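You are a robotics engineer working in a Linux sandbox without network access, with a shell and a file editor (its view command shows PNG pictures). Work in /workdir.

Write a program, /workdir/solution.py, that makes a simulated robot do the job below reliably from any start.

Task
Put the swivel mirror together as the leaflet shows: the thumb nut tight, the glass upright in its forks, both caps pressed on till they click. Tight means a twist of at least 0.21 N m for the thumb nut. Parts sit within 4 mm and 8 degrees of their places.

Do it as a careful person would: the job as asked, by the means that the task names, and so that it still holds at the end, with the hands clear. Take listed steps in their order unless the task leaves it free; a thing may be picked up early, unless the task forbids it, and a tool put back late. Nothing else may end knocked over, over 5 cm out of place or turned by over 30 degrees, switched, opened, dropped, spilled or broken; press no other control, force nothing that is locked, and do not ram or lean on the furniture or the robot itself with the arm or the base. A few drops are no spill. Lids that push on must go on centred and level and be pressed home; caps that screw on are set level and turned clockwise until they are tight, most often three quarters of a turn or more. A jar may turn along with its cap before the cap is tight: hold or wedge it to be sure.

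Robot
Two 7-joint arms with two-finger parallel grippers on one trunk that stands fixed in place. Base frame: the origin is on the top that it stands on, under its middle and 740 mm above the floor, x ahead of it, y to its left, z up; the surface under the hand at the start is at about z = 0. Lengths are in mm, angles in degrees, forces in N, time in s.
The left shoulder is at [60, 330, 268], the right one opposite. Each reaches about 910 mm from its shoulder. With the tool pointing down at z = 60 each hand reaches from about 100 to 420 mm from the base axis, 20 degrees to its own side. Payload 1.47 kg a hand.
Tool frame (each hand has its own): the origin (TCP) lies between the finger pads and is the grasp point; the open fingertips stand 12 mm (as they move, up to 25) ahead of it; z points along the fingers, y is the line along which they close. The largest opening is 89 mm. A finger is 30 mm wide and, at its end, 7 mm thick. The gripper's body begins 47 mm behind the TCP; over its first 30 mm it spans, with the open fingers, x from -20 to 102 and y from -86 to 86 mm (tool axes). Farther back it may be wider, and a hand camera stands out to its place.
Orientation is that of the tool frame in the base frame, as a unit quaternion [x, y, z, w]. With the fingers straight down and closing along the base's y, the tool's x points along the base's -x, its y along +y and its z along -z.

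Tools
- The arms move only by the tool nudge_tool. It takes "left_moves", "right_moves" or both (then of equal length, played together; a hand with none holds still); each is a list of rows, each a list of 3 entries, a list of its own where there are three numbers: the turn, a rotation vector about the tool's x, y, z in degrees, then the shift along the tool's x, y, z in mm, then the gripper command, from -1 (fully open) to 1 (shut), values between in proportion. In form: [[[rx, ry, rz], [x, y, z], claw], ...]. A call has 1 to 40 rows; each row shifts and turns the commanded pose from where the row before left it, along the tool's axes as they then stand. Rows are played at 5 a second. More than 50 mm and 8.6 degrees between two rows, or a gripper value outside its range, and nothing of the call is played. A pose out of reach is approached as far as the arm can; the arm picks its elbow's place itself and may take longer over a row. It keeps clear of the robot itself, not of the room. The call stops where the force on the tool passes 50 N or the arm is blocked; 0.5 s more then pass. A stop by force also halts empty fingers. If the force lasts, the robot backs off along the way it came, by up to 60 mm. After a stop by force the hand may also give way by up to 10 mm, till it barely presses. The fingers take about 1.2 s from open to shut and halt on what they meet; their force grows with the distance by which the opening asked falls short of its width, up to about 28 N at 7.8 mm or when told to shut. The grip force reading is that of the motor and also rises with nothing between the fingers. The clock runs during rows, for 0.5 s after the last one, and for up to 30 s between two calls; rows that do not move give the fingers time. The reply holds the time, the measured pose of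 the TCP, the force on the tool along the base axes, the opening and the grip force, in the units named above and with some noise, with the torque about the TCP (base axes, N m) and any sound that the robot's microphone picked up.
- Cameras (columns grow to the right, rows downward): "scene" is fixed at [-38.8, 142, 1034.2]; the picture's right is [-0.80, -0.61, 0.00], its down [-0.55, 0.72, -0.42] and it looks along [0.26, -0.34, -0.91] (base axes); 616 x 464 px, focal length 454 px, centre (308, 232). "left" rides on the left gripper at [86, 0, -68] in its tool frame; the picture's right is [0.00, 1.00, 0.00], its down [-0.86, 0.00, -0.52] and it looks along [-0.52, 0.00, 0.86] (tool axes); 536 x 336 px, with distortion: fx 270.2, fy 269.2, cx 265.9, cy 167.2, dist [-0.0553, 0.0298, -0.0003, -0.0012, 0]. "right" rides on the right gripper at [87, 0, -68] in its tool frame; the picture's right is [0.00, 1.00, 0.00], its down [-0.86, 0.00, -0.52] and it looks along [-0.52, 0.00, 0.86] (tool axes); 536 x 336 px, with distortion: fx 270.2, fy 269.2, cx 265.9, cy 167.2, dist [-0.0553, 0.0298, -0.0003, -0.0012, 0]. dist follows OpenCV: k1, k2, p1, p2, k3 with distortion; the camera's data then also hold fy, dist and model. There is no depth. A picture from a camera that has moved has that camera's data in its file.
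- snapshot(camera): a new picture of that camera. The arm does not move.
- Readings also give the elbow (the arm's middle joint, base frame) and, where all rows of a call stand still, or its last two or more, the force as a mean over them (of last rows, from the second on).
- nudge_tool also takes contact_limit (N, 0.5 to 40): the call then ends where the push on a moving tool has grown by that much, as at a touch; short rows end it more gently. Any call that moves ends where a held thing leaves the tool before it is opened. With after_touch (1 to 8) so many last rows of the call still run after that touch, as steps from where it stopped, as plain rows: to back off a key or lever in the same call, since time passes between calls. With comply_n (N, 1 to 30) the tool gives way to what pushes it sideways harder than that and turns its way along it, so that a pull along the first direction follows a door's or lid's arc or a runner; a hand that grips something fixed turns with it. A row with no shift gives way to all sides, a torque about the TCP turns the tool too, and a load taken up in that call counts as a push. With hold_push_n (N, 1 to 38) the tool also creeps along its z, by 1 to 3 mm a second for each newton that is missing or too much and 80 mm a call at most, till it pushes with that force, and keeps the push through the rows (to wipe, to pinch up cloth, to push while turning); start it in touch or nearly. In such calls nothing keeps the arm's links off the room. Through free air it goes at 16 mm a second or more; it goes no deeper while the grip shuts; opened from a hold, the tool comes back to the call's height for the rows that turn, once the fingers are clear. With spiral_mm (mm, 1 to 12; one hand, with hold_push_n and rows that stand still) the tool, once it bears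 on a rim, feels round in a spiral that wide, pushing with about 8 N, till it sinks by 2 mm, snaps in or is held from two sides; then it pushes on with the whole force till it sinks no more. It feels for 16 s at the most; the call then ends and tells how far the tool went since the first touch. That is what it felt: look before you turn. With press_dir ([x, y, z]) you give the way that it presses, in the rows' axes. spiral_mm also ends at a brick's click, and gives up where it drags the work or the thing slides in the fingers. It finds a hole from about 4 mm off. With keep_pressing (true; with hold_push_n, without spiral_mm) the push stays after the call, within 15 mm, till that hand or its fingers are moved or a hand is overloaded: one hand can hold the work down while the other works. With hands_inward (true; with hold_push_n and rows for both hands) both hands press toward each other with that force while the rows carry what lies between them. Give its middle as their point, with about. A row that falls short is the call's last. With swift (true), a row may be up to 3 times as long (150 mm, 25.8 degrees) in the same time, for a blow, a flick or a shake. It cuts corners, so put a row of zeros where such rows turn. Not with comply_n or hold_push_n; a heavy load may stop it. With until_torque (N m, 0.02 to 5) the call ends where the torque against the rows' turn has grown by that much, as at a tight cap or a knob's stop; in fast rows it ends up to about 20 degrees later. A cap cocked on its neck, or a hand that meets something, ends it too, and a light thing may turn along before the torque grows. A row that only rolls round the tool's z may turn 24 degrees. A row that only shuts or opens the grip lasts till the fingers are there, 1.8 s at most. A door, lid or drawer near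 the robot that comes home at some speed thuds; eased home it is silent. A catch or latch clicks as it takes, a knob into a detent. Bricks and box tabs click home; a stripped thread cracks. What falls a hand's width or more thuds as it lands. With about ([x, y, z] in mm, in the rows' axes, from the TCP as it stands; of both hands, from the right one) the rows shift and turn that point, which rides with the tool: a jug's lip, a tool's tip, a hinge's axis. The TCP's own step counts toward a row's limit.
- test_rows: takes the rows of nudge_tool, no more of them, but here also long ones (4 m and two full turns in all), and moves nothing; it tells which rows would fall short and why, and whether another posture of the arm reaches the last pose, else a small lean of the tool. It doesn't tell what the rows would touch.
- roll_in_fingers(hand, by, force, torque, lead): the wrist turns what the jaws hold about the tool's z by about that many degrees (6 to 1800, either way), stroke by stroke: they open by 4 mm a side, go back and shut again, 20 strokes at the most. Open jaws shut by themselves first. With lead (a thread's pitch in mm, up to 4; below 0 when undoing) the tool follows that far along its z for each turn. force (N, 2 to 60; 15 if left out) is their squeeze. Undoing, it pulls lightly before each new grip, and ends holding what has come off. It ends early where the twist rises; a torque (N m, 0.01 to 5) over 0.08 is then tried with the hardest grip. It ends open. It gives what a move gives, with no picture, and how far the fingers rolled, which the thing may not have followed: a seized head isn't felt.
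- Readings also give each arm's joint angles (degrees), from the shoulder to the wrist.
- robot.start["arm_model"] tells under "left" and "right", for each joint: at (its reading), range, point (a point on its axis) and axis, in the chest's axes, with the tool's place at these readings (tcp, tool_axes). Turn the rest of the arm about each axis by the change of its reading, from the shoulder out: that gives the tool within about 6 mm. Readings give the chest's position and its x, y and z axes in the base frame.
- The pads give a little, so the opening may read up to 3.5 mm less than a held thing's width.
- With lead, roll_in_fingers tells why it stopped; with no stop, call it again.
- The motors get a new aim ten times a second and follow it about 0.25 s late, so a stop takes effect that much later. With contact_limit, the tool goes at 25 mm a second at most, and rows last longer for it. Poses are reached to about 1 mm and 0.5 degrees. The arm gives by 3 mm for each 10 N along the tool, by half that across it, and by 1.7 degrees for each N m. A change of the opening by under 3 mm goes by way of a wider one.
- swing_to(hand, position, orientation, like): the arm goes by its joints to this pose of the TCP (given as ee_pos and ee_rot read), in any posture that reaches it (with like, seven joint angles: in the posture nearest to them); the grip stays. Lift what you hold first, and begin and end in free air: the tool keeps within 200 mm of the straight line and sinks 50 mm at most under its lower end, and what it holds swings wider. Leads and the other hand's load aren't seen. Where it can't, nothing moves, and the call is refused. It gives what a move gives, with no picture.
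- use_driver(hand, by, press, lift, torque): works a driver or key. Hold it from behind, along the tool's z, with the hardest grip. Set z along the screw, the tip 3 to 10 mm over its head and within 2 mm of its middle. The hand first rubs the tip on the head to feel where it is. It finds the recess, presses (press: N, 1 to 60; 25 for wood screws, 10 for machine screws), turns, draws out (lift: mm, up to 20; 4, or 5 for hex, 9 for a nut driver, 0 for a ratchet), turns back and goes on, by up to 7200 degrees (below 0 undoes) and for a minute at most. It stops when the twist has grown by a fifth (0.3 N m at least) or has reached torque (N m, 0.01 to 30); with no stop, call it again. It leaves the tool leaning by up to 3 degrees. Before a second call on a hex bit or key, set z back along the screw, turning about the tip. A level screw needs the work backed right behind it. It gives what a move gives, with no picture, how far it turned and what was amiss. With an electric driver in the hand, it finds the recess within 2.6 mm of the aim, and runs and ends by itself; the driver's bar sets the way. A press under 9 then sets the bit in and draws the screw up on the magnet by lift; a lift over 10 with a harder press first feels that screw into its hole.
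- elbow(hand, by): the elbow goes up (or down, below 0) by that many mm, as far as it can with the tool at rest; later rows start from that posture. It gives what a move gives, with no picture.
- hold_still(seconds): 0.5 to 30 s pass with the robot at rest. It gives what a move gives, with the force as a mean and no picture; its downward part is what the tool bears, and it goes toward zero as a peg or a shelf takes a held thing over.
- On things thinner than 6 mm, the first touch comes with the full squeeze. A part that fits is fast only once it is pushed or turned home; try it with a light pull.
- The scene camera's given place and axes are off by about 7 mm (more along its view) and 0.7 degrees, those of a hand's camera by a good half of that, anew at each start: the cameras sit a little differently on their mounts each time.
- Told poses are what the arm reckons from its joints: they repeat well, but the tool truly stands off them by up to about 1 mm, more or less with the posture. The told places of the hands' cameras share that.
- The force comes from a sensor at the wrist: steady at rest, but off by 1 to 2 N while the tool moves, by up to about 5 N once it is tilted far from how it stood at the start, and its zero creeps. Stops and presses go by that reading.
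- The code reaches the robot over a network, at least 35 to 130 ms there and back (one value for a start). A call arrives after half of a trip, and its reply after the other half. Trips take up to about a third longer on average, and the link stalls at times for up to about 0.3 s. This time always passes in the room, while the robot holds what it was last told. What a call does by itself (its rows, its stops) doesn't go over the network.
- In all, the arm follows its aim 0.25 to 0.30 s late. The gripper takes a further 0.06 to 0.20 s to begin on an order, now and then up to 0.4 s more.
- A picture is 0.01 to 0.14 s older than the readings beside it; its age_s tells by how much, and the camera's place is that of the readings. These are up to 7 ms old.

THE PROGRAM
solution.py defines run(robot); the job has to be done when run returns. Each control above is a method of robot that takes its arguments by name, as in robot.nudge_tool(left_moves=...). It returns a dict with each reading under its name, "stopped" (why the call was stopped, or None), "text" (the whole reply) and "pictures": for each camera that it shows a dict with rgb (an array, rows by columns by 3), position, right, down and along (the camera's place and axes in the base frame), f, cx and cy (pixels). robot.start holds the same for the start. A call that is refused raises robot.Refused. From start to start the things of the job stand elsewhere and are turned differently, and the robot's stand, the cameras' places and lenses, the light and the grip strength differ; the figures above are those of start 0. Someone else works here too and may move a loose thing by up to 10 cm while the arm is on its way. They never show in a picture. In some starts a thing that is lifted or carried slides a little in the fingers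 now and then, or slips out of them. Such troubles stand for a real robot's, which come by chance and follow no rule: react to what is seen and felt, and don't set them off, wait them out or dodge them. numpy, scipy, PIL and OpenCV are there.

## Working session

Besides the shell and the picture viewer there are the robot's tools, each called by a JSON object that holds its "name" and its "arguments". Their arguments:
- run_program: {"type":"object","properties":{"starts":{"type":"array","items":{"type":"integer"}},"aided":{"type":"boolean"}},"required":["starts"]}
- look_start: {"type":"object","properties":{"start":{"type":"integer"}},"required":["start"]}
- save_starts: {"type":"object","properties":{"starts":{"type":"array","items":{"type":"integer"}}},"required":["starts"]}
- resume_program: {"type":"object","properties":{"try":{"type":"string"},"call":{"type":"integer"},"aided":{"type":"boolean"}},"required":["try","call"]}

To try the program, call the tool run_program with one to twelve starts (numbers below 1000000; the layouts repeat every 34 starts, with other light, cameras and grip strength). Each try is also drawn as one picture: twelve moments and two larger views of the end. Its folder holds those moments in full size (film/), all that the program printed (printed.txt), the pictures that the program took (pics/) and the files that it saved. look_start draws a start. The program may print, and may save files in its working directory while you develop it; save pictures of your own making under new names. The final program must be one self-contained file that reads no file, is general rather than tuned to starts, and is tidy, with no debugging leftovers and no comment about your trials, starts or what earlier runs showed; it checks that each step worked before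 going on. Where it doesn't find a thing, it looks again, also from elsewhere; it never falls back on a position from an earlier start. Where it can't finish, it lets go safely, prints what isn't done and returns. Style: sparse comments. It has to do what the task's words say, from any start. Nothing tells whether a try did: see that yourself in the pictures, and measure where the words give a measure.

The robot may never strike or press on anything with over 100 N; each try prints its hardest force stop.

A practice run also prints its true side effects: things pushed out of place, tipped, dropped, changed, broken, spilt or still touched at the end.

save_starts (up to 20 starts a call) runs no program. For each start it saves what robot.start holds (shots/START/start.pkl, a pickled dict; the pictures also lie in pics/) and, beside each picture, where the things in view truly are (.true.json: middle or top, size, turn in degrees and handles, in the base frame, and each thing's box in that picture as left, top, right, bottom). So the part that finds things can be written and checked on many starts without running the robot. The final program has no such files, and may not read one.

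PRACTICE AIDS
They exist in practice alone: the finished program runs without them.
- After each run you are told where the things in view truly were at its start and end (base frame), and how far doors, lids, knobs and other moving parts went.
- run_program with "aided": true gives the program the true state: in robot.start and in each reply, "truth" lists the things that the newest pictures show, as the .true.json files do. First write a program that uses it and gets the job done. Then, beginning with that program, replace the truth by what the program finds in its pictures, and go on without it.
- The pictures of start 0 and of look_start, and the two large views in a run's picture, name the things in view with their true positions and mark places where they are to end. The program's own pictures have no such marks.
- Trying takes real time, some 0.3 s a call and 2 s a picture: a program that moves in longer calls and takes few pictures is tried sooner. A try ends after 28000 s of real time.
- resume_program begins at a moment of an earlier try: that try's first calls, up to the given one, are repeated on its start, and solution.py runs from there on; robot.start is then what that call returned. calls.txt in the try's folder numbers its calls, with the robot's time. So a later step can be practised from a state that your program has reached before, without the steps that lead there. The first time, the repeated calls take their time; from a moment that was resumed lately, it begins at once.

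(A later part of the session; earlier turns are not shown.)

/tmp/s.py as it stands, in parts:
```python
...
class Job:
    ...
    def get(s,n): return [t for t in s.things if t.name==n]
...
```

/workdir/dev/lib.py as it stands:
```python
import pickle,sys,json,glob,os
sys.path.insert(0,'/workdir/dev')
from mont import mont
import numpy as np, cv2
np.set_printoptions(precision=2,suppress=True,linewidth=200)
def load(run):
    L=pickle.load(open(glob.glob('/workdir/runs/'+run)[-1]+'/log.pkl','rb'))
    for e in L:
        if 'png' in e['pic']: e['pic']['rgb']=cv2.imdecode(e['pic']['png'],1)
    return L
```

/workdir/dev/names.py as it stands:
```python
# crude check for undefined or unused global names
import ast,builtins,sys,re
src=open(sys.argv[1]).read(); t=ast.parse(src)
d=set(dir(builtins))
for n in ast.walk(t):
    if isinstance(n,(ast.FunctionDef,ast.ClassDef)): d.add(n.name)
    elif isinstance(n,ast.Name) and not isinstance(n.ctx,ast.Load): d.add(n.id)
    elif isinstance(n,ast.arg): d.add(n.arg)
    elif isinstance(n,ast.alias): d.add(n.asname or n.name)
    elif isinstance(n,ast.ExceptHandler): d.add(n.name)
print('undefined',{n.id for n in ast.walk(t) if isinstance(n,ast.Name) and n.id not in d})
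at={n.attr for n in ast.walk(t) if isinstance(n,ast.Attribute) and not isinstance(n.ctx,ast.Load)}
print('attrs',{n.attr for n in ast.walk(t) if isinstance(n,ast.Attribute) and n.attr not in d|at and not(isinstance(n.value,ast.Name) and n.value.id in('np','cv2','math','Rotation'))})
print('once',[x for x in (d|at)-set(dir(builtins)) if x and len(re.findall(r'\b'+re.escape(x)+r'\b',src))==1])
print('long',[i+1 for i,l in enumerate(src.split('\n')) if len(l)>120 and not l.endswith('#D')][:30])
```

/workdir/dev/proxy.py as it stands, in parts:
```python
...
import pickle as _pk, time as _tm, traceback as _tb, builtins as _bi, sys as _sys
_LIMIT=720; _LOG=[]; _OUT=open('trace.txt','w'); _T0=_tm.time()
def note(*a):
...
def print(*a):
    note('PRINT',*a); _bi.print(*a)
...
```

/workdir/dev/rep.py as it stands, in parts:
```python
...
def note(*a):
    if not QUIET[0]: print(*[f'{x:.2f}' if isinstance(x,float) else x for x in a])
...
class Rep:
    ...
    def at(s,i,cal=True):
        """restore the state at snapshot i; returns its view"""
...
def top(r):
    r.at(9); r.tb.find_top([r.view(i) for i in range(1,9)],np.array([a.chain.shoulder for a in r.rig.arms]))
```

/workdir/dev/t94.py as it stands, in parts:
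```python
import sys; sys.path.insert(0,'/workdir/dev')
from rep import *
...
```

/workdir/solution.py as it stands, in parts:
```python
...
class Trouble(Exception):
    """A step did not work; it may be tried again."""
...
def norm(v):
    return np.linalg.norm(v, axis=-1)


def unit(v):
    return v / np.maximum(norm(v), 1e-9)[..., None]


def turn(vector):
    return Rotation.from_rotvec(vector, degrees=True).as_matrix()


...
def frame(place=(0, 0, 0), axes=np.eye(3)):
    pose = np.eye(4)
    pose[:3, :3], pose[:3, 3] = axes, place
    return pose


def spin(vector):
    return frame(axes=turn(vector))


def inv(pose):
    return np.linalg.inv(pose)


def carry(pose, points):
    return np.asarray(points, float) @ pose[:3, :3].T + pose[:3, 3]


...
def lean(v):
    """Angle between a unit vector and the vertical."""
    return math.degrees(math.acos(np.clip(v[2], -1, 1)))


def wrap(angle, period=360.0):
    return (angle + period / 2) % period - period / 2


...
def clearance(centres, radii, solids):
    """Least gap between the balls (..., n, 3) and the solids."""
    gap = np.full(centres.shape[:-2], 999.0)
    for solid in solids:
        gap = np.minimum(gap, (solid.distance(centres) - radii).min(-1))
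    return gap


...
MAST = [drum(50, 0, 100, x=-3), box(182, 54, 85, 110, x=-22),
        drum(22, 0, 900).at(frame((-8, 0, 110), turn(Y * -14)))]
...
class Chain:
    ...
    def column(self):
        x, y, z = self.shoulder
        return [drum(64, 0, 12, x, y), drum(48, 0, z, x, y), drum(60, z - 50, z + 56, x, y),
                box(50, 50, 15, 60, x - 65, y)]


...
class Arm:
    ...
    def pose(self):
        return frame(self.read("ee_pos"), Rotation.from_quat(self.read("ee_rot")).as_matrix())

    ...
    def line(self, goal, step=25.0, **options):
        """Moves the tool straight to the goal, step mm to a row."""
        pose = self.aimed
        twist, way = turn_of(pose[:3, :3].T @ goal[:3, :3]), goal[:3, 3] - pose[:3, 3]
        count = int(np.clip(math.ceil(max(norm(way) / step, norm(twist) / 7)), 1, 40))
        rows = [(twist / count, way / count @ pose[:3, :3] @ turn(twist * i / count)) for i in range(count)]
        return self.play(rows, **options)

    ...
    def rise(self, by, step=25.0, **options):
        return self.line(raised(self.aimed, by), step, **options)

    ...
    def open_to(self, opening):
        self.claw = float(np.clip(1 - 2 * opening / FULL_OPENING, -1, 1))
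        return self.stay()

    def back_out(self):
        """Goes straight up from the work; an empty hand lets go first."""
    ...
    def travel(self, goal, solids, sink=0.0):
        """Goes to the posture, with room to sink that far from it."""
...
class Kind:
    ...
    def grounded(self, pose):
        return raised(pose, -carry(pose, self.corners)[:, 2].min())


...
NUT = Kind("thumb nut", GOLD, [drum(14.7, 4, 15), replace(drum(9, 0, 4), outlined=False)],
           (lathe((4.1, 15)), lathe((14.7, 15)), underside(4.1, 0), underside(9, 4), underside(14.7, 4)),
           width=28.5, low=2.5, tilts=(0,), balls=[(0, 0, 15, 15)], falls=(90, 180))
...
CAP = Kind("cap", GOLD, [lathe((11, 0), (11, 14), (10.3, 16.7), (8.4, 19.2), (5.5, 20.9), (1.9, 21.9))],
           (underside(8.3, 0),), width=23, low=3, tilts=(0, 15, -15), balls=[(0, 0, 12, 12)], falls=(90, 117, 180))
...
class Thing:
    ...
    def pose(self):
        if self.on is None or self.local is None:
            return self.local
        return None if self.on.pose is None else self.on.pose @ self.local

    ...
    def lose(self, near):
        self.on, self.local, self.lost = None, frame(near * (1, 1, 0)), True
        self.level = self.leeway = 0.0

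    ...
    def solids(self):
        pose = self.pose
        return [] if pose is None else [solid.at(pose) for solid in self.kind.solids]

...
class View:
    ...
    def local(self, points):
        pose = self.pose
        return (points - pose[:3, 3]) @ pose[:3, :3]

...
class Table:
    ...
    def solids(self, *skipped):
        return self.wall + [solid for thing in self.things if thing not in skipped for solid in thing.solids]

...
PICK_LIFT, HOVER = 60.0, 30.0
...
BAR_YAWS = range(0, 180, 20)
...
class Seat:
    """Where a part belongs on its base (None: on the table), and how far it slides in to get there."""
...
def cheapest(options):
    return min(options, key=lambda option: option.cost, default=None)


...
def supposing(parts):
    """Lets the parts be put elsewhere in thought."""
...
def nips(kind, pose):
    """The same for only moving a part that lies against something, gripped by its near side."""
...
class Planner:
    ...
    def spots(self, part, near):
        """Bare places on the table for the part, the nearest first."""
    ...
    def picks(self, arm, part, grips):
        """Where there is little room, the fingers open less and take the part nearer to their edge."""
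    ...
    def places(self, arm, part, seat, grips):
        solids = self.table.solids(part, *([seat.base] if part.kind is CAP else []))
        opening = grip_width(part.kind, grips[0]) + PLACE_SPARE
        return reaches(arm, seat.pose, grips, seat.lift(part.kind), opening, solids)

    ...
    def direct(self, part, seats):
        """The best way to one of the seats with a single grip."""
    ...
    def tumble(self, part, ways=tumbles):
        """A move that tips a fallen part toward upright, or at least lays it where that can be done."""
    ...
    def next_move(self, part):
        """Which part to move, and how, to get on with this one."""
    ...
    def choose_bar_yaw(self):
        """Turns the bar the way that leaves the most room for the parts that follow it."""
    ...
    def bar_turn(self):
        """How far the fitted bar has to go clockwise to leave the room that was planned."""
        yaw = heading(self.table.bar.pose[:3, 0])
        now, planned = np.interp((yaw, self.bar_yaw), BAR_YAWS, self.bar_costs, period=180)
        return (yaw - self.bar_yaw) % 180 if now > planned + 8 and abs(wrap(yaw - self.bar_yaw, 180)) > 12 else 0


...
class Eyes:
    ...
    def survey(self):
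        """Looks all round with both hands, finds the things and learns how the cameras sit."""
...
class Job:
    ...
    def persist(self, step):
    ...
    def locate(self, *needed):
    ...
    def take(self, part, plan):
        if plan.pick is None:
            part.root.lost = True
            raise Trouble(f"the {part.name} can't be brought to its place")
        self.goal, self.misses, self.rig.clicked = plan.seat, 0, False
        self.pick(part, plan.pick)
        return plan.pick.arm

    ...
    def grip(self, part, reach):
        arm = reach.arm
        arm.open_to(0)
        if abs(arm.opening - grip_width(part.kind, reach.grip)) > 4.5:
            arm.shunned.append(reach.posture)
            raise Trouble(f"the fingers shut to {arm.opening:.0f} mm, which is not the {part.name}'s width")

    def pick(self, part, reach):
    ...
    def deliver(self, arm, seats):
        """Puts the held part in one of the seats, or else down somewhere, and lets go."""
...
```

```bash
cd /workdir; cat > dev/nip.py <<'E'

def run(robot):
    job=Job(robot); tb,eyes,pl,rig=job.table,job.eyes,job.planner,job.rig
    rg=np.random.default_rng(int(abs(robot.start['left_ee_pos'][1])*10))
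    eyes.survey()
    N={'foot':'mirror foot','dish':'trinket dish','sleeve':'stem sleeve','post':'fork post','glass':'round mirror','cap':'post cap'}
    def truth(part):
        T=[t for t in _LOG[-1]['truth'] if t['name']==N.get(part.name,part.name)]
        t=min(T,key=lambda t:norm(np.array(t['centre'])-part.pose[:3,3])) if T else {}
        note('SEEN',part.name,carry(part.pose,Z*part.kind.height/2),lean(part.pose[:3,2]),'true',t.get('centre'),t.get('tilt'))
    def upset(part):
        global tumbles
        if part.kind in (NUT,CAP):
            real=tumbles; F=frame(Z*part.kind.solids[0].pose[2,3]*2,turn(X*180))
            def fake(kind,pose):
                for c,g,l in real(kind,pose@F): yield c,F@g,l@F
            tumbles=fake
            try: plan=pl.tumble(part,fake)
            finally: tumbles=real
            if plan.pick is None: raise Trouble('no upset plan')
            job.pick(part,plan.pick); job.deliver(plan.pick.arm,[plan.seat])
        else:
            plan=pl.direct(part,pl.spots(part,np.array([330.,0,0]))[:2])
            if plan.pick is None: return
            arm=plan.pick.arm; job.pick(part,plan.pick)
            seat=Seat(None,plan.seat.local@part.kind.grounded(spin(X*35)),0)
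            G=[spin(seat.pose[2,:3]*y)@spin(Z*z)@inv(arm.load_pose) for y in range(0,360,30) for z in range(0,360,45)]
            reach=cheapest(pl.places(arm,part,seat,G))
            arm.travel(reach.posture,tb.solids()); arm.line(seat.pose@reach.grip,5,contact_limit=4); arm.load=None; arm.open_to(50); arm.line(arm.aimed@frame(Z*-30)); arm.rise(40); part.lose(seat.pose[:3,3])
        job.locate(part); truth(part)
    def corner(part):
        kind=part.kind; base=frame(-part.pose[:3,3]*(1,1,0))@part.pose; tries=0
        obst=[('mast',MAST)]+[('column',a.chain.column()) for a in rig.arms]+[(t.name,t.solids) for t in tb.things if t.on is None and t not in tb.parts and t.pose is not None]
        for _ in range(200):
            xy=np.array([rg.uniform(80,550),rg.uniform(-450,300)]); p=spin(Z*rg.uniform(0,360))@base; d=unit(np.cross(Z,p[:3,2]))
            S=np.arange(0,250,0.5); pts=carry(p,kind.corners)[None]+np.r_[xy,0]+S[:,None,None]*d
            c=np.array([clearance(pts,0,s) for _,s in obst]); hit=np.flatnonzero(c.min(0)<2)
            if not len(hit) or hit[0]==0: continue
            what=obst[c[:,hit[0]].argmin()][0]; target=frame(np.r_[xy,0]+S[hit[0]]*d)@p
            with supposing([part]):
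                part.local=target
                if any(np.isfinite(pl.picks(a,part,[g])[0].cost) for _,g,_ in tumbles(kind,target) for a in rig.arms): continue
                tries+=1
                if tries>5: break
                best,extra=min([(pl.picks(a,part,[g])[0],e) for e,g,_ in nips(kind,target) for a in rig.arms],key=lambda o:o[0].cost+o[1])
            if not np.isfinite(best.cost): continue
            arm=best.arm; pick=pl.picks(arm,part,[best.grip])[0]
            if not np.isfinite(pick.cost): continue
            note('CORNER',part.name,what,target[:3,3],'cost',best.cost,extra,'tilt',math.degrees(math.asin((target@best.grip)[2,0])),'mid in tool',carry(inv(best.grip),kind.solids[0].pose[:3,3]),'axis.y',best.grip[2,1])
            job.pick(part,pick); arm.travel(best.posture,tb.solids(),PICK_LIFT); arm.way_out=arm.pose[2,3],best.opening
            arm.line(target@best.grip,5,contact_limit=4); arm.load=None; part.lose(target[:3,3]); arm.back_out()
            job.locate(part); truth(part); return
        note('CORNER none')
    def spoil(part):
        try:
            job.locate(part); upset(part)
            if 45<lean(part.pose[:3,2])<150: corner(part)
        except Trouble as e:
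            print('SETUP',e)
    def right(part):
        for _ in range(6):
            job.locate(part)
            arm=next((a for a in rig.arms if a.load),None)
            if arm is None:
                truth(part)
                if lean(part.pose[:3,2])<45: return
                arm=job.take(*pl.next_move(part))
            job.deliver(arm,[job.goal])
    def astray():
        ok=[y for y,c in zip(BAR_YAWS,pl.bar_costs) if c<min(pl.bar_costs)+10 and abs(wrap(y-pl.bar_yaw,180))>=40]
        pl.bar_yaw=int(rg.choice(ok)); pl.bar_costs=[100*(y!=pl.bar_yaw) for y in BAR_YAWS]; note('ASTRAY',pl.bar_yaw)
    other=tb.sleeve if rg.random()<0.35 else tb.caps[0]
    for name,step in [('spoil',partial(spoil,other)),('right',partial(right,other)),('bar',partial(job.fit,tb.bar)),('spoil nut',partial(spoil,tb.nut)),('nut',partial(job.fit,tb.nut)),('tighten',job.tighten),('astray',astray),('turn',job.turn_stand),('retighten',job.tighten)]:
        ok=job.persist(step); print('STEP',name,ok)
        if not ok and name!='right': break
    job.persist(job.withdraw)
E
cat src/[a-i]_*.py dev/nip.py dev/proxy.py | sed 's/_LIMIT=720/_LIMIT=640/' > solution.py; python3 -m py_compile solution.py; python3 dev/names.py solution.py | head -1
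cat > dev/t95.py <<'E'
import sys; sys.path.insert(0,'/workdir/dev')
from rep import *
r=Rep('024_start153'); top(r); pl=r.j.planner; tb=r.tb
k=tb.things.index(tb.sleeve); i=next(i for i,e in enumerate(r.L) if e and e['st']['things'][k][0] is not None); r.at(i)
pl.choose_bar_yaw(); print(pl.bar_yaw)
k=tb.things.index(tb.nut); i=next(i for i,e in enumerate(r.L) if e and e['st']['things'][k][0] is not None); r.at(i)
for y in 140,130,110,25,5,-100: tb.bar.pose=frame(tb.bar.pose[:3,3],turn(Z*y)); print(y,pl.bar_turn())
E
OMP_NUM_THREADS=1 python3 dev/t95.py
```

```text
undefined set()
bar yaws [38.91 56.56 56.81 42.48 30.57 26.46 28.08 26.47 30.38]
140
bar turn 140.00 140 26.47 26.47
140 0
bar turn 130.00 140 27.28 26.47
130 0
bar turn 110.00 140 27.27 26.47
110 0
bar turn 25.00 140 56.62 26.47
25 65.0
bar turn 5.00 140 43.32 26.47
5 45.0
bar turn -100.00 140 30.57 26.47
-100 0
```

{"name": "run_program", "arguments": {"starts": [289,284,285,283,294,295,296,297,298,299,300,301], "aided": true}}

```text
start 289: the program ran to its end; ended at 1013 s after 517 calls; force stops 0; side effects: none; picture: runs/038_start289/film.png
truly, at the start (base frame, mm): mirror foot middle [222.0, -231.0, 62.0], turned 162.0 degrees; trinket dish middle [536.0, 50.0, 9.0], turned -146.0 degrees; stem sleeve middle [421.0, -96.0, 30.0], turned -1.0 degrees; fork post middle [384.0, -223.0, 61.0], turned -76.0 degrees; fork post middle [399.0, -286.0, 61.0], turned -76.0 degrees; round mirror middle [377.0, -448.0, 64.0], turned -83.0 degrees; thumb nut middle [430.0, 219.0, 8.0], turned 36.0 degrees; post cap middle [198.0, -525.0, 11.0], turned -56.0 degrees; post cap middle [457.0, -435.0, 11.0], turned -1.0 degrees; mirror holder middle [377.0, -449.0, 15.0], turned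 -83.0 degrees; leaflet middle [603.0, -281.0, 133.0], turned -90.0 degrees; post holder middle [391.0, -254.0, 9.0], turned -76.0 degrees; clipboard middle [630.0, -680.0, 9.0], turned -96.0 degrees
truly, at the end (base frame, mm): mirror foot middle [218.0, -232.0, 62.0], turned 116.0 degrees; trinket dish middle [218.0, -232.0, 27.0], turned 103.0 degrees; stem sleeve middle [218.0, -232.0, 66.0], turned 89.0 degrees; cross bar middle [219.0, -233.0, 104.0], turned -86.0 degrees; fork post middle [379.0, -226.0, 61.0], turned -72.0 degrees; fork post middle [399.0, -287.0, 61.0], turned -71.0 degrees; round mirror middle [377.0, -448.0, 64.0], turned -83.0 degrees; thumb nut middle [218.0, -232.0, 119.0], turned -80.0 degrees; post cap middle [214.0, -431.0, 11.0], turned -61.0 degrees; post cap middle [457.0, -435.0, 11.0], turned -1.0 degrees; post holder middle [389.0, -256.0, 9.0], turned -72.0 degrees; mirror holder middle [377.0, -449.0, 15.0], turned -83.0 degrees; leaflet middle [603.0, -281.0, 133.0], turned -90.0 degrees
STEP spoil True
STEP right True
STEP bar True
STEP spoil nut True
STEP nut True
STEP tighten True
STEP astray True
STEP turn True
STEP retighten True

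start 284: the program ran to its end; ended at 1236 s after 632 calls; force stops 0; side effects: none; picture: runs/038_start284/film.png
truly, at the start (base frame, mm): mirror foot middle [305.0, -276.0, 62.0], turned -143.0 degrees; trinket dish middle [93.0, 153.0, 9.0], turned 38.0 degrees; stem sleeve middle [381.0, -99.0, 30.0], turned 48.0 degrees; cross bar middle [267.0, 43.0, 8.0], turned -141.0 degrees; fork post middle [443.0, -369.0, 61.0], turned -35.0 degrees; fork post middle [495.0, -405.0, 61.0], turned -35.0 degrees; round mirror middle [605.0, -331.0, 64.0], turned -60.0 degrees; thumb nut middle [144.0, -223.0, 8.0], turned 114.0 degrees; post cap middle [450.0, -192.0, 11.0], turned 68.0 degrees; post cap middle [664.0, -496.0, 11.0], turned -76.0 degrees; leaflet middle [651.0, 33.0, 133.0], turned -43.0 degrees; post holder middle [469.0, -387.0, 9.0], turned -35.0 degrees; mirror holder middle [605.0, -331.0, 15.0], turned -60.0 degrees
truly, at the end (base frame, mm): mirror foot middle [303.0, -274.0, 62.0], turned 151.0 degrees; trinket dish middle [304.0, -273.0, 27.0], turned 81.0 degrees; stem sleeve middle [303.0, -274.0, 66.0], turned -44.0 degrees; cross bar middle [303.0, -273.0, 104.0], turned 134.0 degrees; fork post middle [443.0, -369.0, 61.0], turned -35.0 degrees; fork post middle [495.0, -405.0, 61.0], turned -35.0 degrees; round mirror middle [605.0, -331.0, 64.0], turned -60.0 degrees; thumb nut middle [303.0, -274.0, 119.0], turned -21.0 degrees; post cap middle [540.0, -151.0, 11.0], turned 58.0 degrees; post cap middle [664.0, -496.0, 11.0], turned -76.0 degrees; post holder middle [469.0, -387.0, 9.0], turned -35.0 degrees; mirror holder middle [605.0, -331.0, 15.0], turned -60.0 degrees
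STEP spoil True
STEP right True
STEP bar True
STEP spoil nut True
STEP nut True
STEP tighten True
STEP astray True
STEP turn True
STEP retighten True

start 285: the program ran to its end; ended at 1259 s after 640 calls; force stops 0; side effects: model nut is still touched; picture: runs/038_start285/film.png
truly, at the start (base frame, mm): mirror foot middle [543.0, 61.0, 62.0], turned 128.0 degrees; trinket dish middle [493.0, -203.0, 9.0], turned 32.0 degrees; stem sleeve middle [471.0, -90.0, 30.0], turned -117.0 degrees; cross bar middle [278.0, 100.0, 8.0], turned 16.0 degrees; fork post middle [615.0, -210.0, 61.0], turned 5.0 degrees; fork post middle [678.0, -204.0, 61.0], turned 5.0 degrees; round mirror middle [813.0, 66.0, 64.0], turned 2.0 degrees; thumb nut middle [303.0, 28.0, 8.0], turned -108.0 degrees; post cap middle [527.0, -86.0, 11.0], turned 54.0 degrees; post cap middle [826.0, 201.0, 11.0], turned -54.0 degrees; post holder middle [647.0, -207.0, 9.0], turned 5.0 degrees; leaflet middle [537.0, 301.0, 133.0], turned -9.0 degrees
truly, at the end (base frame, mm): mirror foot middle [542.0, 61.0, 62.0], turned 53.0 degrees; trinket dish middle [543.0, 60.0, 27.0], turned -20.0 degrees; stem sleeve middle [543.0, 60.0, 66.0], turned -170.0 degrees; cross bar middle [542.0, 61.0, 104.0], turned -115.0 degrees; fork post middle [615.0, -210.0, 61.0], turned 5.0 degrees; fork post middle [678.0, -204.0, 61.0], turned 5.0 degrees; round mirror middle [813.0, 66.0, 64.0], turned 2.0 degrees; thumb nut middle [542.0, 61.0, 119.0], turned 132.0 degrees; post cap middle [347.0, -109.0, 11.0], turned -155.0 degrees; post cap middle [826.0, 201.0, 11.0], turned -54.0 degrees; leaflet middle [537.0, 301.0, 133.0], turned -9.0 degrees; mirror holder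 middle [814.0, 66.0, 15.0], turned 2.0 degrees; post holder middle [647.0, -207.0, 9.0], turned 5.0 degrees
STEP spoil True
STEP right True
STEP bar True
SETUP the right arm has no clear way
STEP spoil nut True
STEP nut True
STEP tighten True
STEP astray True
CRASH  high - low) / 24, Z * 0)] * 24, until_torque=2 * TIGHT)
    ~~~~~~~~~~~~~~^^^^^^^^^^^^^^^^^^^^^^^^^^^^^^^^^^^^^^^^^^^^^^^^^^^^^^^^^^^^^^^^^^^^^^^^^
  File "solution.py", line 429, in play
    reply = self.rig.call("nudge_tool", **{f"{self.name}_moves": moves}, **options)
  File "solution.py", line 639, in call
    self.state = getattr(self.robot, control)(**arguments)
                 ~~~~~~~~~~~~~~~~~~~~~~~~~~~~^^^^^^^^^^^^^
  File "solution.py", line 2324, in f
    if s._n>_LIMIT: raise RuntimeError('call limit')
                    ^^^^^^^^^^^^^^^^^^^^^^^^^^^^^^^^
RuntimeError: call limit

start 283: the program ran to its end; ended at 1354 s after 640 calls; force stops 0; side effects: none; picture: runs/038_start283/film.png
truly, at the start (base frame, mm): mirror foot middle [337.0, -2.0, 62.0], turned -135.0 degrees; trinket dish middle [232.0, -270.0, 9.0], turned 166.0 degrees; stem sleeve middle [339.0, -192.0, 30.0], turned -19.0 degrees; cross bar middle [173.0, 185.0, 8.0], turned 148.0 degrees; fork post middle [421.0, -393.0, 61.0], turned -36.0 degrees; fork post middle [473.0, -430.0, 61.0], turned -36.0 degrees; round mirror middle [537.0, -251.0, 64.0], turned -74.0 degrees; thumb nut middle [72.0, 87.0, 8.0], turned -177.0 degrees; post cap middle [629.0, -194.0, 11.0], turned -116.0 degrees; post cap middle [534.0, -487.0, 11.0], turned -118.0 degrees; leaflet middle [605.0, 60.0, 133.0], turned -46.0 degrees; mirror holder middle [537.0, -252.0, 15.0], turned -74.0 degrees
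truly, at the end (base frame, mm): mirror foot middle [336.0, -2.0, 62.0], turned -135.0 degrees; trinket dish middle [335.0, -2.0, 27.0], turned -161.0 degrees; stem sleeve middle [336.0, -2.0, 66.0], turned -6.0 degrees; cross bar middle [336.0, -3.0, 104.0], turned 60.0 degrees; fork post middle [421.0, -393.0, 61.0], turned -36.0 degrees; fork post middle [473.0, -430.0, 61.0], turned -36.0 degrees; round mirror middle [542.0, -263.0, 64.0], turned -71.0 degrees; thumb nut middle [420.0, -140.0, 8.0], turned 152.0 degrees; post cap middle [660.0, -469.0, 11.0], turned -118.0 degrees; post cap middle [534.0, -487.0, 11.0], turned -118.0 degrees; mirror holder middle [542.0, -262.0, 15.0], turned -71.0 degrees; leaflet middle [605.0, 60.0, 133.0], turned -46.0 degrees; post holder middle [447.0, -412.0, 9.0], turned -36.0 degrees
STEP spoil True
STEP right True
STEP bar True
STEP spoil nut True
the thumb nut slipped out of the right hand
the thumb nut slipped out of the right hand
CRASH e_to_rest()
    ~~~~~~~~~~~~~~~~^^
  File "solution.py", line 491, in come_to_rest
    self.rig.settle()
    ~~~~~~~~~~~~~~~^^
  File "solution.py", line 652, in settle
    return self.call("hold_still", seconds=seconds)
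           ~~~~~~~~~^^^^^^^^^^^^^^^^^^^^^^^^^^^^^^^
  File "solution.py", line 639, in call
    self.state = getattr(self.robot, control)(**arguments)
                 ~~~~~~~~~~~~~~~~~~~~~~~~~~~~^^^^^^^^^^^^^
  File "solution.py", line 2324, in f
    if s._n>_LIMIT: raise RuntimeError('call limit')
                    ^^^^^^^^^^^^^^^^^^^^^^^^^^^^^^^^
RuntimeError: call limit

start 294: the program ran to its end; ended at 1435 s after 640 calls; force stops 0; side effects: model nut is still touched; picture: runs/038_start294/film.png
truly, at the start (base frame, mm): mirror foot middle [177.0, -183.0, 62.0], turned -155.0 degrees; trinket dish middle [288.0, 137.0, 9.0], turned -5.0 degrees; stem sleeve middle [321.0, 262.0, 30.0], turned 21.0 degrees; cross bar middle [329.0, 16.0, 8.0], turned -11.0 degrees; fork post middle [326.0, -276.0, 61.0], turned -53.0 degrees; fork post middle [364.0, -328.0, 61.0], turned -53.0 degrees; round mirror middle [336.0, -474.0, 64.0], turned -89.0 degrees; thumb nut middle [354.0, -188.0, 8.0], turned 168.0 degrees; post cap middle [189.0, -551.0, 11.0], turned -62.0 degrees; post cap middle [509.0, -416.0, 11.0], turned 67.0 degrees; leaflet middle [616.0, -94.0, 133.0], turned -75.0 degrees; post holder middle [345.0, -302.0, 9.0], turned -53.0 degrees; mirror holder middle [336.0, -475.0, 15.0], turned -89.0 degrees
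truly, at the end (base frame, mm): mirror foot middle [169.0, -182.0, 62.0], turned 177.0 degrees; trinket dish middle [170.0, -182.0, 27.0], turned -140.0 degrees; stem sleeve middle [170.0, -182.0, 66.0], turned 117.0 degrees; cross bar middle [170.0, -182.0, 104.0], turned -49.0 degrees; fork post middle [326.0, -276.0, 61.0], turned -53.0 degrees; fork post middle [364.0, -328.0, 61.0], turned -53.0 degrees; round mirror middle [336.0, -474.0, 64.0], turned -89.0 degrees; thumb nut middle [169.0, -182.0, 119.0], turned -176.0 degrees; post cap middle [200.0, -453.0, 11.0], turned -83.0 degrees; post cap middle [509.0, -416.0, 11.0], turned 67.0 degrees; post holder middle [345.0, -302.0, 9.0], turned -53.0 degrees; mirror holder middle [336.0, -475.0, 15.0], turned -89.0 degrees; leaflet middle [616.0, -94.0, 133.0], turned -75.0 degrees
STEP spoil True
STEP right True
STEP bar True
STEP spoil nut True
the thumb nut is not where it was
the thumb nut is not where it was
the thumb nut is not where it was
the thumb nut is not where it was
the thumb nut is not where it was
STEP nut True
STEP tighten True
STEP astray True
STEP turn True
CRASH ^^^^^^^^^^^^^^^^^
  File "solution.py", line 2184, in twist
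    reply = arm.play([(Z * 1.5, Z * 0)] * 30, hold_push_n=8, until_torque=float(wanted))
  File "solution.py", line 429, in play
    reply = self.rig.call("nudge_tool", **{f"{self.name}_moves": moves}, **options)
  File "solution.py", line 639, in call
    self.state = getattr(self.robot, control)(**arguments)
                 ~~~~~~~~~~~~~~~~~~~~~~~~~~~~^^^^^^^^^^^^^
  File "solution.py", line 2324, in f
    if s._n>_LIMIT: raise RuntimeError('call limit')
                    ^^^^^^^^^^^^^^^^^^^^^^^^^^^^^^^^
RuntimeError: call limit

start 295: the program ran to its end; ended at 555 s after 246 calls; force stops 0; side effects: none; picture: runs/038_start295/film.png
truly, at the start (base frame, mm): mirror foot middle [407.0, -80.0, 62.0], turned -173.0 degrees; trinket dish middle [181.0, 17.0, 9.0], turned -86.0 degrees; stem sleeve middle [153.0, -81.0, 30.0], turned 98.0 degrees; cross bar middle [387.0, -234.0, 8.0], turned -176.0 degrees; fork post middle [216.0, -214.0, 61.0], turned -119.0 degrees; fork post middle [185.0, -270.0, 61.0], turned -119.0 degrees; round mirror middle [399.0, -389.0, 64.0], turned -95.0 degrees; thumb nut middle [400.0, 196.0, 8.0], turned 155.0 degrees; post cap middle [506.0, -310.0, 11.0], turned 129.0 degrees; post cap middle [342.0, -599.0, 11.0], turned -24.0 degrees; leaflet middle [669.0, -29.0, 133.0], turned -85.0 degrees; mirror holder middle [399.0, -389.0, 15.0], turned -95.0 degrees; clipboard middle [630.0, -630.0, 9.0], turned -96.0 degrees; post holder middle [200.0, -242.0, 9.0], turned -119.0 degrees
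truly, at the end (base frame, mm): mirror foot middle [407.0, -80.0, 62.0], turned -173.0 degrees; trinket dish middle [181.0, 17.0, 9.0], turned -86.0 degrees; stem sleeve middle [153.0, -81.0, 30.0], turned 98.0 degrees; cross bar middle [387.0, -234.0, 8.0], turned -176.0 degrees; fork post middle [216.0, -214.0, 61.0], turned -119.0 degrees; fork post middle [185.0, -270.0, 61.0], turned -119.0 degrees; round mirror middle [399.0, -389.0, 64.0], turned -95.0 degrees; thumb nut middle [400.0, 196.0, 8.0], turned 155.0 degrees; post cap middle [506.0, -310.0, 11.0], turned 129.0 degrees; post cap middle [233.0, -548.0, 11.0], turned 1.0 degrees; mirror holder middle [399.0, -389.0, 15.0], turned -95.0 degrees
STEP spoil True
STEP right True
the sleeve is nowhere to be seen
the sleeve is nowhere to be seen
STEP bar False

start 296: the program ran to its end; ended at 1135 s after 582 calls; force stops 0; side effects: none; picture: runs/038_start296/film.png
truly, at the start (base frame, mm): mirror foot middle [395.0, -233.0, 62.0], turned 103.0 degrees; trinket dish middle [181.0, -261.0, 9.0], turned 79.0 degrees; cross bar middle [440.0, 98.0, 8.0], turned -73.0 degrees; fork post middle [274.0, -377.0, 61.0], turned -79.0 degrees; fork post middle [286.0, -440.0, 61.0], turned -79.0 degrees; round mirror middle [379.0, -442.0, 64.0], turned -104.0 degrees; thumb nut middle [207.0, -105.0, 8.0], turned -17.0 degrees; post cap middle [329.0, -569.0, 11.0], turned -81.0 degrees; post cap middle [278.0, -285.0, 11.0], turned 66.0 degrees; mirror holder middle [379.0, -443.0, 15.0], turned -104.0 degrees; post holder middle [280.0, -409.0, 9.0], turned -79.0 degrees; leaflet middle [637.0, -172.0, 133.0], turned -89.0 degrees
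truly, at the end (base frame, mm): mirror foot middle [396.0, -232.0, 62.0], turned -31.0 degrees; trinket dish middle [396.0, -232.0, 27.0], turned -61.0 degrees; stem sleeve middle [395.0, -232.0, 66.0], turned 118.0 degrees; cross bar middle [396.0, -232.0, 104.0], turned -174.0 degrees; fork post middle [274.0, -377.0, 61.0], turned -79.0 degrees; fork post middle [286.0, -440.0, 61.0], turned -79.0 degrees; round mirror middle [379.0, -442.0, 64.0], turned -104.0 degrees; thumb nut middle [396.0, -232.0, 119.0], turned 7.0 degrees; post cap middle [561.0, 171.0, 11.0], turned 69.0 degrees; post cap middle [278.0, -285.0, 11.0], turned 66.0 degrees; leaflet middle [638.0, -172.0, 133.0], turned -89.0 degrees; mirror holder middle [379.0, -443.0, 15.0], turned -104.0 degrees; post holder middle [280.0, -409.0, 9.0], turned -79.0 degrees
STEP spoil True
the fingers didn't get round the cap
STEP right True
STEP bar True
STEP spoil nut True
STEP nut True
STEP tighten True
STEP astray True
STEP turn True
STEP retighten True

start 297: the program ran to its end; ended at 822 s after 429 calls; force stops 0; side effects: none; picture: runs/038_start297/film.png
truly, at the start (base frame, mm): mirror foot middle [576.0, -27.0, 62.0], turned 145.0 degrees; trinket dish middle [353.0, -204.0, 9.0], turned -81.0 degrees; stem sleeve middle [421.0, -52.0, 30.0], turned -140.0 degrees; cross bar middle [291.0, 67.0, 8.0], turned -157.0 degrees; fork post middle [622.0, -168.0, 61.0], turned -16.0 degrees; fork post middle [683.0, -185.0, 61.0], turned -16.0 degrees; round mirror middle [772.0, 55.0, 64.0], turned -24.0 degrees; thumb nut middle [138.0, -7.0, 8.0], turned -32.0 degrees; post cap middle [653.0, 105.0, 11.0], turned 135.0 degrees; post cap middle [884.0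, -51.0, 11.0], turned -77.0 degrees; post holder middle [653.0, -177.0, 9.0], turned -16.0 degrees; leaflet middle [487.0, 305.0, 133.0], turned -3.0 degrees
truly, at the end (base frame, mm): mirror foot middle [576.0, -26.0, 62.0], turned 76.0 degrees; trinket dish middle [575.0, -27.0, 27.0], turned -124.0 degrees; stem sleeve middle [576.0, -26.0, 66.0], turned 152.0 degrees; cross bar middle [577.0, -26.0, 104.0], turned 90.0 degrees; fork post middle [622.0, -168.0, 61.0], turned -16.0 degrees; fork post middle [683.0, -185.0, 61.0], turned -16.0 degrees; round mirror middle [772.0, 55.0, 64.0], turned -24.0 degrees; thumb nut middle [576.0, -26.0, 119.0], turned -178.0 degrees; post cap middle [653.0, 105.0, 11.0], turned 135.0 degrees; post cap middle [749.0, -70.0, 11.0], turned -126.0 degrees; post holder middle [653.0, -177.0, 9.0], turned -16.0 degrees; mirror holder middle [773.0, 55.0, 15.0], turned -24.0 degrees; leaflet middle [487.0, 305.0, 133.0], turned -3.0 degrees
STEP spoil True
STEP right True
STEP bar True
STEP spoil nut True
STEP nut True
STEP tighten True
STEP astray True
STEP turn True
STEP retighten True

start 298: the program ran to its end; ended at 1145 s after 579 calls; force stops 0; side effects: none; picture: runs/038_start298/film.png
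truly, at the start (base frame, mm): mirror foot middle [242.0, -211.0, 62.0], turned 25.0 degrees; trinket dish middle [285.0, -27.0, 9.0], turned -60.0 degrees; stem sleeve middle [420.0, -167.0, 30.0], turned -135.0 degrees; cross bar middle [131.0, 168.0, 8.0], turned -67.0 degrees; fork post middle [241.0, -348.0, 61.0], turned -77.0 degrees; fork post middle [256.0, -410.0, 61.0], turned -77.0 degrees; round mirror middle [394.0, -379.0, 64.0], turned -106.0 degrees; thumb nut middle [376.0, 130.0, 8.0], turned 92.0 degrees; post cap middle [346.0, -564.0, 11.0], turned 63.0 degrees; post cap middle [192.0, -513.0, 11.0], turned -6.0 degrees; leaflet middle [622.0, -120.0, 133.0], turned -79.0 degrees
truly, at the end (base frame, mm): mirror foot middle [240.0, -209.0, 62.0], turned -42.0 degrees; trinket dish middle [239.0, -210.0, 27.0], turned -130.0 degrees; stem sleeve middle [239.0, -209.0, 66.0], turned 140.0 degrees; cross bar middle [239.0, -209.0, 104.0], turned -107.0 degrees; fork post middle [241.0, -348.0, 61.0], turned -77.0 degrees; fork post middle [256.0, -410.0, 61.0], turned -77.0 degrees; round mirror middle [394.0, -379.0, 64.0], turned -106.0 degrees; thumb nut middle [240.0, -209.0, 119.0], turned 20.0 degrees; post cap middle [192.0, -513.0, 11.0], turned -6.0 degrees; post holder middle [249.0, -379.0, 9.0], turned -77.0 degrees; mirror holder middle [393.0, -379.0, 15.0], turned -106.0 degrees; leaflet middle [624.0, -121.0, 133.0], turned -79.0 degrees
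STEP spoil True
the cap is not where it was
STEP right True
STEP bar True
STEP spoil nut True
STEP nut True
STEP tighten True
STEP astray True
STEP turn True
STEP retighten True

start 299: the program ran to its end; ended at 111 s after 76 calls; force stops 0; side effects: model stem is still touched; picture: runs/038_start299/film.png
truly, at the start (base frame, mm): mirror foot middle [322.0, 90.0, 62.0], turned 32.0 degrees; trinket dish middle [813.0, -20.0, 9.0], turned -5.0 degrees; stem sleeve middle [500.0, 60.0, 30.0], turned -142.0 degrees; cross bar middle [580.0, 126.0, 8.0], turned 4.0 degrees; fork post middle [171.0, 65.0, 61.0], turned -141.0 degrees; fork post middle [121.0, 25.0, 61.0], turned -141.0 degrees; round mirror middle [118.0, -84.0, 64.0], turned 168.0 degrees; thumb nut middle [706.0, 13.0, 8.0], turned -117.0 degrees; post cap middle [94.0, 152.0, 11.0], turned 76.0 degrees; post cap middle [312.0, -109.0, 11.0], turned -44.0 degrees; leaflet middle [414.0, -342.0, 133.0], turned 179.0 degrees; mirror holder middle [117.0, -84.0, 15.0], turned 168.0 degrees
truly, at the end (base frame, mm): mirror foot middle [322.0, 90.0, 62.0], turned 32.0 degrees; trinket dish middle [813.0, -20.0, 9.0], turned -5.0 degrees; stem sleeve middle [487.0, 445.0, 448.0], turned -164.0 degrees; cross bar middle [580.0, 126.0, 8.0], turned 4.0 degrees; fork post middle [171.0, 65.0, 61.0], turned -141.0 degrees; fork post middle [121.0, 25.0, 61.0], turned -141.0 degrees; round mirror middle [118.0, -84.0, 64.0], turned 168.0 degrees; thumb nut middle [706.0, 13.0, 8.0], turned -117.0 degrees; post cap middle [94.0, 152.0, 11.0], turned 76.0 degrees; post cap middle [312.0, -109.0, 11.0], turned -44.0 degrees; leaflet middle [414.0, -342.0, 133.0],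 turned 179.0 degrees
SETUP the left arm has no clear way
STEP spoil True
CRASH ^^^^^^^^^^^^
  File "solution.py", line 2308, in run
    ok=job.persist(step); print('STEP',name,ok)
  File "solution.py", line 1887, in persist
    step()
    ~~~~^^
  File "solution.py", line 2302, in right
    job.deliver(arm,[job.goal])
    ~~~~~~~~~~~^^^^^^^^^^^^^^^^
  File "solution.py", line 1989, in deliver
    reach = self.planner.delivery(arm, seat)
  File "solution.py", line 1447, in delivery
    yaws = (0, -10, 10) if seat.loose else range(0, 360, 15 if arm.load.kind.is_round else 180)
                           ^^^^^^^^^^
AttributeError: 'NoneType' object has no attribute 'loose'

start 300: the program ran to its end; ended at 1017 s after 576 calls; force stops 0; side effects: none; picture: runs/038_start300/film.png
truly, at the start (base frame, mm): mirror foot middle [406.0, -195.0, 62.0], turned -33.0 degrees; trinket dish middle [200.0, -368.0, 9.0], turned -171.0 degrees; stem sleeve middle [155.0, -9.0, 30.0], turned 64.0 degrees; cross bar middle [332.0, -26.0, 8.0], turned 138.0 degrees; fork post middle [311.0, -447.0, 61.0], turned -83.0 degrees; fork post middle [318.0, -510.0, 61.0], turned -83.0 degrees; round mirror middle [418.0, -386.0, 64.0], turned -98.0 degrees; thumb nut middle [472.0, 186.0, 8.0], turned -131.0 degrees; post cap middle [147.0, -489.0, 11.0], turned -90.0 degrees; post cap middle [165.0, -593.0, 11.0], turned -147.0 degrees; leaflet middle [683.0, -242.0, 133.0], turned -81.0 degrees; post holder middle [314.0, -479.0, 9.0], turned -83.0 degrees
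truly, at the end (base frame, mm): mirror foot middle [403.0, -197.0, 62.0], turned -154.0 degrees; trinket dish middle [403.0, -198.0, 27.0], turned 113.0 degrees; stem sleeve middle [403.0, -197.0, 66.0], turned -158.0 degrees; cross bar middle [403.0, -197.0, 104.0], turned 79.0 degrees; fork post middle [311.0, -447.0, 61.0], turned -83.0 degrees; fork post middle [318.0, -510.0, 61.0], turned -83.0 degrees; round mirror middle [418.0, -386.0, 64.0], turned -98.0 degrees; thumb nut middle [403.0, -197.0, 119.0], turned 73.0 degrees; post cap middle [147.0, -489.0, 11.0], turned -90.0 degrees; post cap middle [165.0, -593.0, 11.0], turned -147.0 degrees; mirror holder middle [418.0, -387.0, 15.0], turned -98.0 degrees; leaflet middle [683.0, -242.0, 133.0], turned -81.0 degrees; post holder middle [314.0, -479.0, 9.0], turned -83.0 degrees
STEP spoil True
STEP right True
STEP bar True
STEP spoil nut True
STEP nut True
STEP tighten True
STEP astray True
STEP turn True
STEP retighten True

start 301: the program ran to its end; ended at 693 s after 379 calls; force stops 0; side effects: none; picture: runs/038_start301/film.png
truly, at the start (base frame, mm): mirror foot middle [385.0, -256.0, 62.0], turned 166.0 degrees; trinket dish middle [177.0, -267.0, 9.0], turned 94.0 degrees; stem sleeve middle [445.0, -142.0, 30.0], turned 22.0 degrees; cross bar middle [354.0, 63.0, 8.0], turned 151.0 degrees; fork post middle [237.0, -446.0, 61.0], turned -90.0 degrees; fork post middle [236.0, -510.0, 61.0], turned -90.0 degrees; round mirror middle [337.0, -523.0, 64.0], turned -110.0 degrees; post cap middle [405.0, -386.0, 11.0], turned 7.0 degrees; post cap middle [55.0, -473.0, 11.0], turned 98.0 degrees; leaflet middle [617.0, -247.0, 133.0], turned -82.0 degrees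; post holder middle [237.0, -478.0, 9.0], turned -90.0 degrees; mirror holder middle [337.0, -523.0, 15.0], turned -110.0 degrees
truly, at the end (base frame, mm): mirror foot middle [384.0, -255.0, 62.0], turned 92.0 degrees; trinket dish middle [384.0, -255.0, 27.0], turned 9.0 degrees; stem sleeve middle [384.0, -256.0, 66.0], turned -78.0 degrees; cross bar middle [384.0, -255.0, 104.0], turned 125.0 degrees; fork post middle [237.0, -446.0, 61.0], turned -90.0 degrees; fork post middle [236.0, -510.0, 61.0], turned -90.0 degrees; round mirror middle [337.0, -523.0, 64.0], turned -110.0 degrees; thumb nut middle [384.0, -255.0, 119.0], turned -140.0 degrees; post cap middle [405.0, -386.0, 11.0], turned 7.0 degrees; post cap middle [55.0, -473.0, 11.0], turned 98.0 degrees; leaflet middle [617.0, -247.0, 133.0], turned -82.0 degrees; mirror holder middle [337.0, -523.0, 15.0], turned -110.0 degrees; post holder middle [237.0, -478.0, 9.0], turned -90.0 degrees
SETUP the sleeve slipped out of the left hand
STEP spoil True
STEP right True
STEP bar True
SETUP the thumb nut slipped out of the right hand
STEP spoil nut True
STEP nut True
STEP tighten True
STEP astray True
STEP turn True
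STEP retighten True
```

```bash
cd /workdir; cp dev/final_037.py solution.py; grep -v "^#" runs/038_start295/trace.txt | cut -c1-200 | head -70; for d in runs/038_*; do echo $d $(tail -1 $d/trace.txt); grep -h "CORNER\|SEEN\|^PLAN\|PRINT [^S]\|ASTRAY\|bar turn" $d/trace.txt | grep -v "PLAN dish\|PLAN cross" | cut -c1-150 | sed 's/  */ /g' > /tmp/$(basename $d).txt; done
```

```text
found glass holder 1.77 next 0.83 [ 398.9  -388.11   -0.  ] 85.32
found post holder 0.90 next 0.83 [ 201.72 -240.1     0.  ] 60.41
found cross bar 0.87 next 0 [ 385.58 -233.47    0.  ] -176.97
found dish 0.86 next 0 [180.68  18.22   0.  ] -155.74
calibrated [-0.77  0.51 -1.75  0.09  0.15  0.01] [ 1.73 -2.23 -2.32  0.02  0.17 -0.3 ]
found glass holder 1.78 next 0.83 [ 398.62 -388.9     0.  ] 85.35
found thumb nut 0.95 next 0.75 [400.19 196.63   0.  ] 67.84
found cap 0.91 next 0.85 [ 342.7  -598.55   -0.  ] 76.62
found post holder 0.90 next 0.83 [ 201.61 -240.97    0.  ] 60.77
found cross bar 0.90 next 0 [ 387.95 -234.59    0.  ] -175.59
found dish 0.89 next 0 [180.9   17.83  -0.  ] 137.65
found cap 0.85 next 0.91 [ 506.55 -310.62    0.  ] -175.49
found leaflet 0.84 next 0 [669.89 -31.47  -0.  ] -85.00
found foot 0.70 next 0 [406. -78.   0.] 0.00
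calibrated [-0.73  0.58 -1.79  0.13  0.15  0.04] [ 1.82 -2.25 -2.33  0.01  0.14 -0.26]
wall (0, 793) 1368
  track cap 1.00 1.00 1.00 at [ 341.69 -599.74   -0.17] 76.62 moved [-0.82 -1.28 -0.17] 0.00 bare 0.00
  track cap 1.00 1.00 1.00 at [ 341.78 -599.77   -0.16] 76.62 moved [ 0.09 -0.03  0.01] 0.00 bare 0.00
  slide cap q 1.05 1.05 [ 0.06  0.   -0.  ] -0.00
  goal [ 248.4  -552.99   19.82]
  lowered [-0.1   0.14 -0.24]
found again cap [ 246.87 -558.61   10.92] 0.95/0 0.90/0 0.85/90 0.81/90 0.81/90 0.80/180
found again cap [ 243.87 -562.     11.26] 0.88/90 0.88/90 0.87/90 0.87/90 0.87/90 0.84/90
found again cap [ 243.99 -562.08   11.28] 0.95/90 0.95/90 0.95/90 0.91/90 0.91/90 0.88/93
SEEN cap [ 243.99 -562.08   11.28] 90.00 true [243.0, -563.0, 12.0] 90
CORNER none
PRINT STEP spoil True
SEEN cap [ 243.99 -562.08   11.28] 90.00 true [243.0, -563.0, 12.0] 90
PLAN cap right 4.77 tilt -33.00 seat [ 240.38 -550.06    9.19] lean 90.00 2.00
  track cap 1.00 0.98 1.00 at [ 250.85 -553.38   11.3 ] -40.45 moved [-0.08  0.23  0.02] -0.00 bare 0.00
  track cap 0.99 0.99 0.99 at [ 250.54 -553.72   11.6 ] -39.76 moved [-0.32 -0.34  0.3 ] -0.00 bare 0.00
  slide cap q 1.08 1.08 [ 0.09  0.   -0.  ] -0.00
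  goal [ 240.38 -550.06    9.19]
  lowered [ 0.5   0.44 -0.54]
found again cap [ 233.38 -547.57   10.91] 0.81/0 0.81/117 0.81/117 0.79/90 0.79/90 0.78/5
found again cap [ 233.5  -547.48   10.73] 0.93/0 0.90/0 0.79/90 0.79/90 0.78/180 0.78/117
found again cap [ 233.26 -547.75   10.24] 0.94/0 0.90/0 0.89/1 0.87/2 0.73/90 0.72/90
SEEN cap [ 233.26 -547.75   10.24] 0.00 true [233.0, -548.0, 11.0] 0
PRINT STEP right True
found again sleeve [ -94.91 -627.43    8.9 ] 0.70/90 0.66/0 0.65/90 0.62/0 0.61/90
  make way right 18 [-90.   1.  -0.  75.   0. 104.  -0.] 107.21 True 113.33
  make way left 44 [-15. -34.   0. 106.   0. 107.   0.] 114.10 True 130.23
  make way right 43 [-15. -42.  -0. 132.  -0.  90.  -0.] 98.88 True 129.32
  make way left 44 [-15. -34.   0. 106.   0. 107.   0.] 394.96 True 469.14
PRINT the sleeve is nowhere to be seen
found again sleeve [ 476.99 -689.75   11.25] 0.84/90 0.84/90 0.69/89
  make way left 44 [-15. -34.   0. 106.   0. 107.   0.] 189.14 True 268.12
PRINT the sleeve is nowhere to be seen
PRINT STEP bar False
real 1425.18
runs/038_start283 real 2955.37
runs/038_start284 real 2681.00
runs/038_start285 real 2673.48
runs/038_start289 real 2361.66
runs/038_start294 real 3070.47
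runs/038_start295 real 1425.18
runs/038_start296 real 2401.93
runs/038_start297 real 1781.41
runs/038_start298 real 2424.05
runs/038_start299 real 235.19
runs/038_start300 real 2106.67
runs/038_start301 real 1485.91
```

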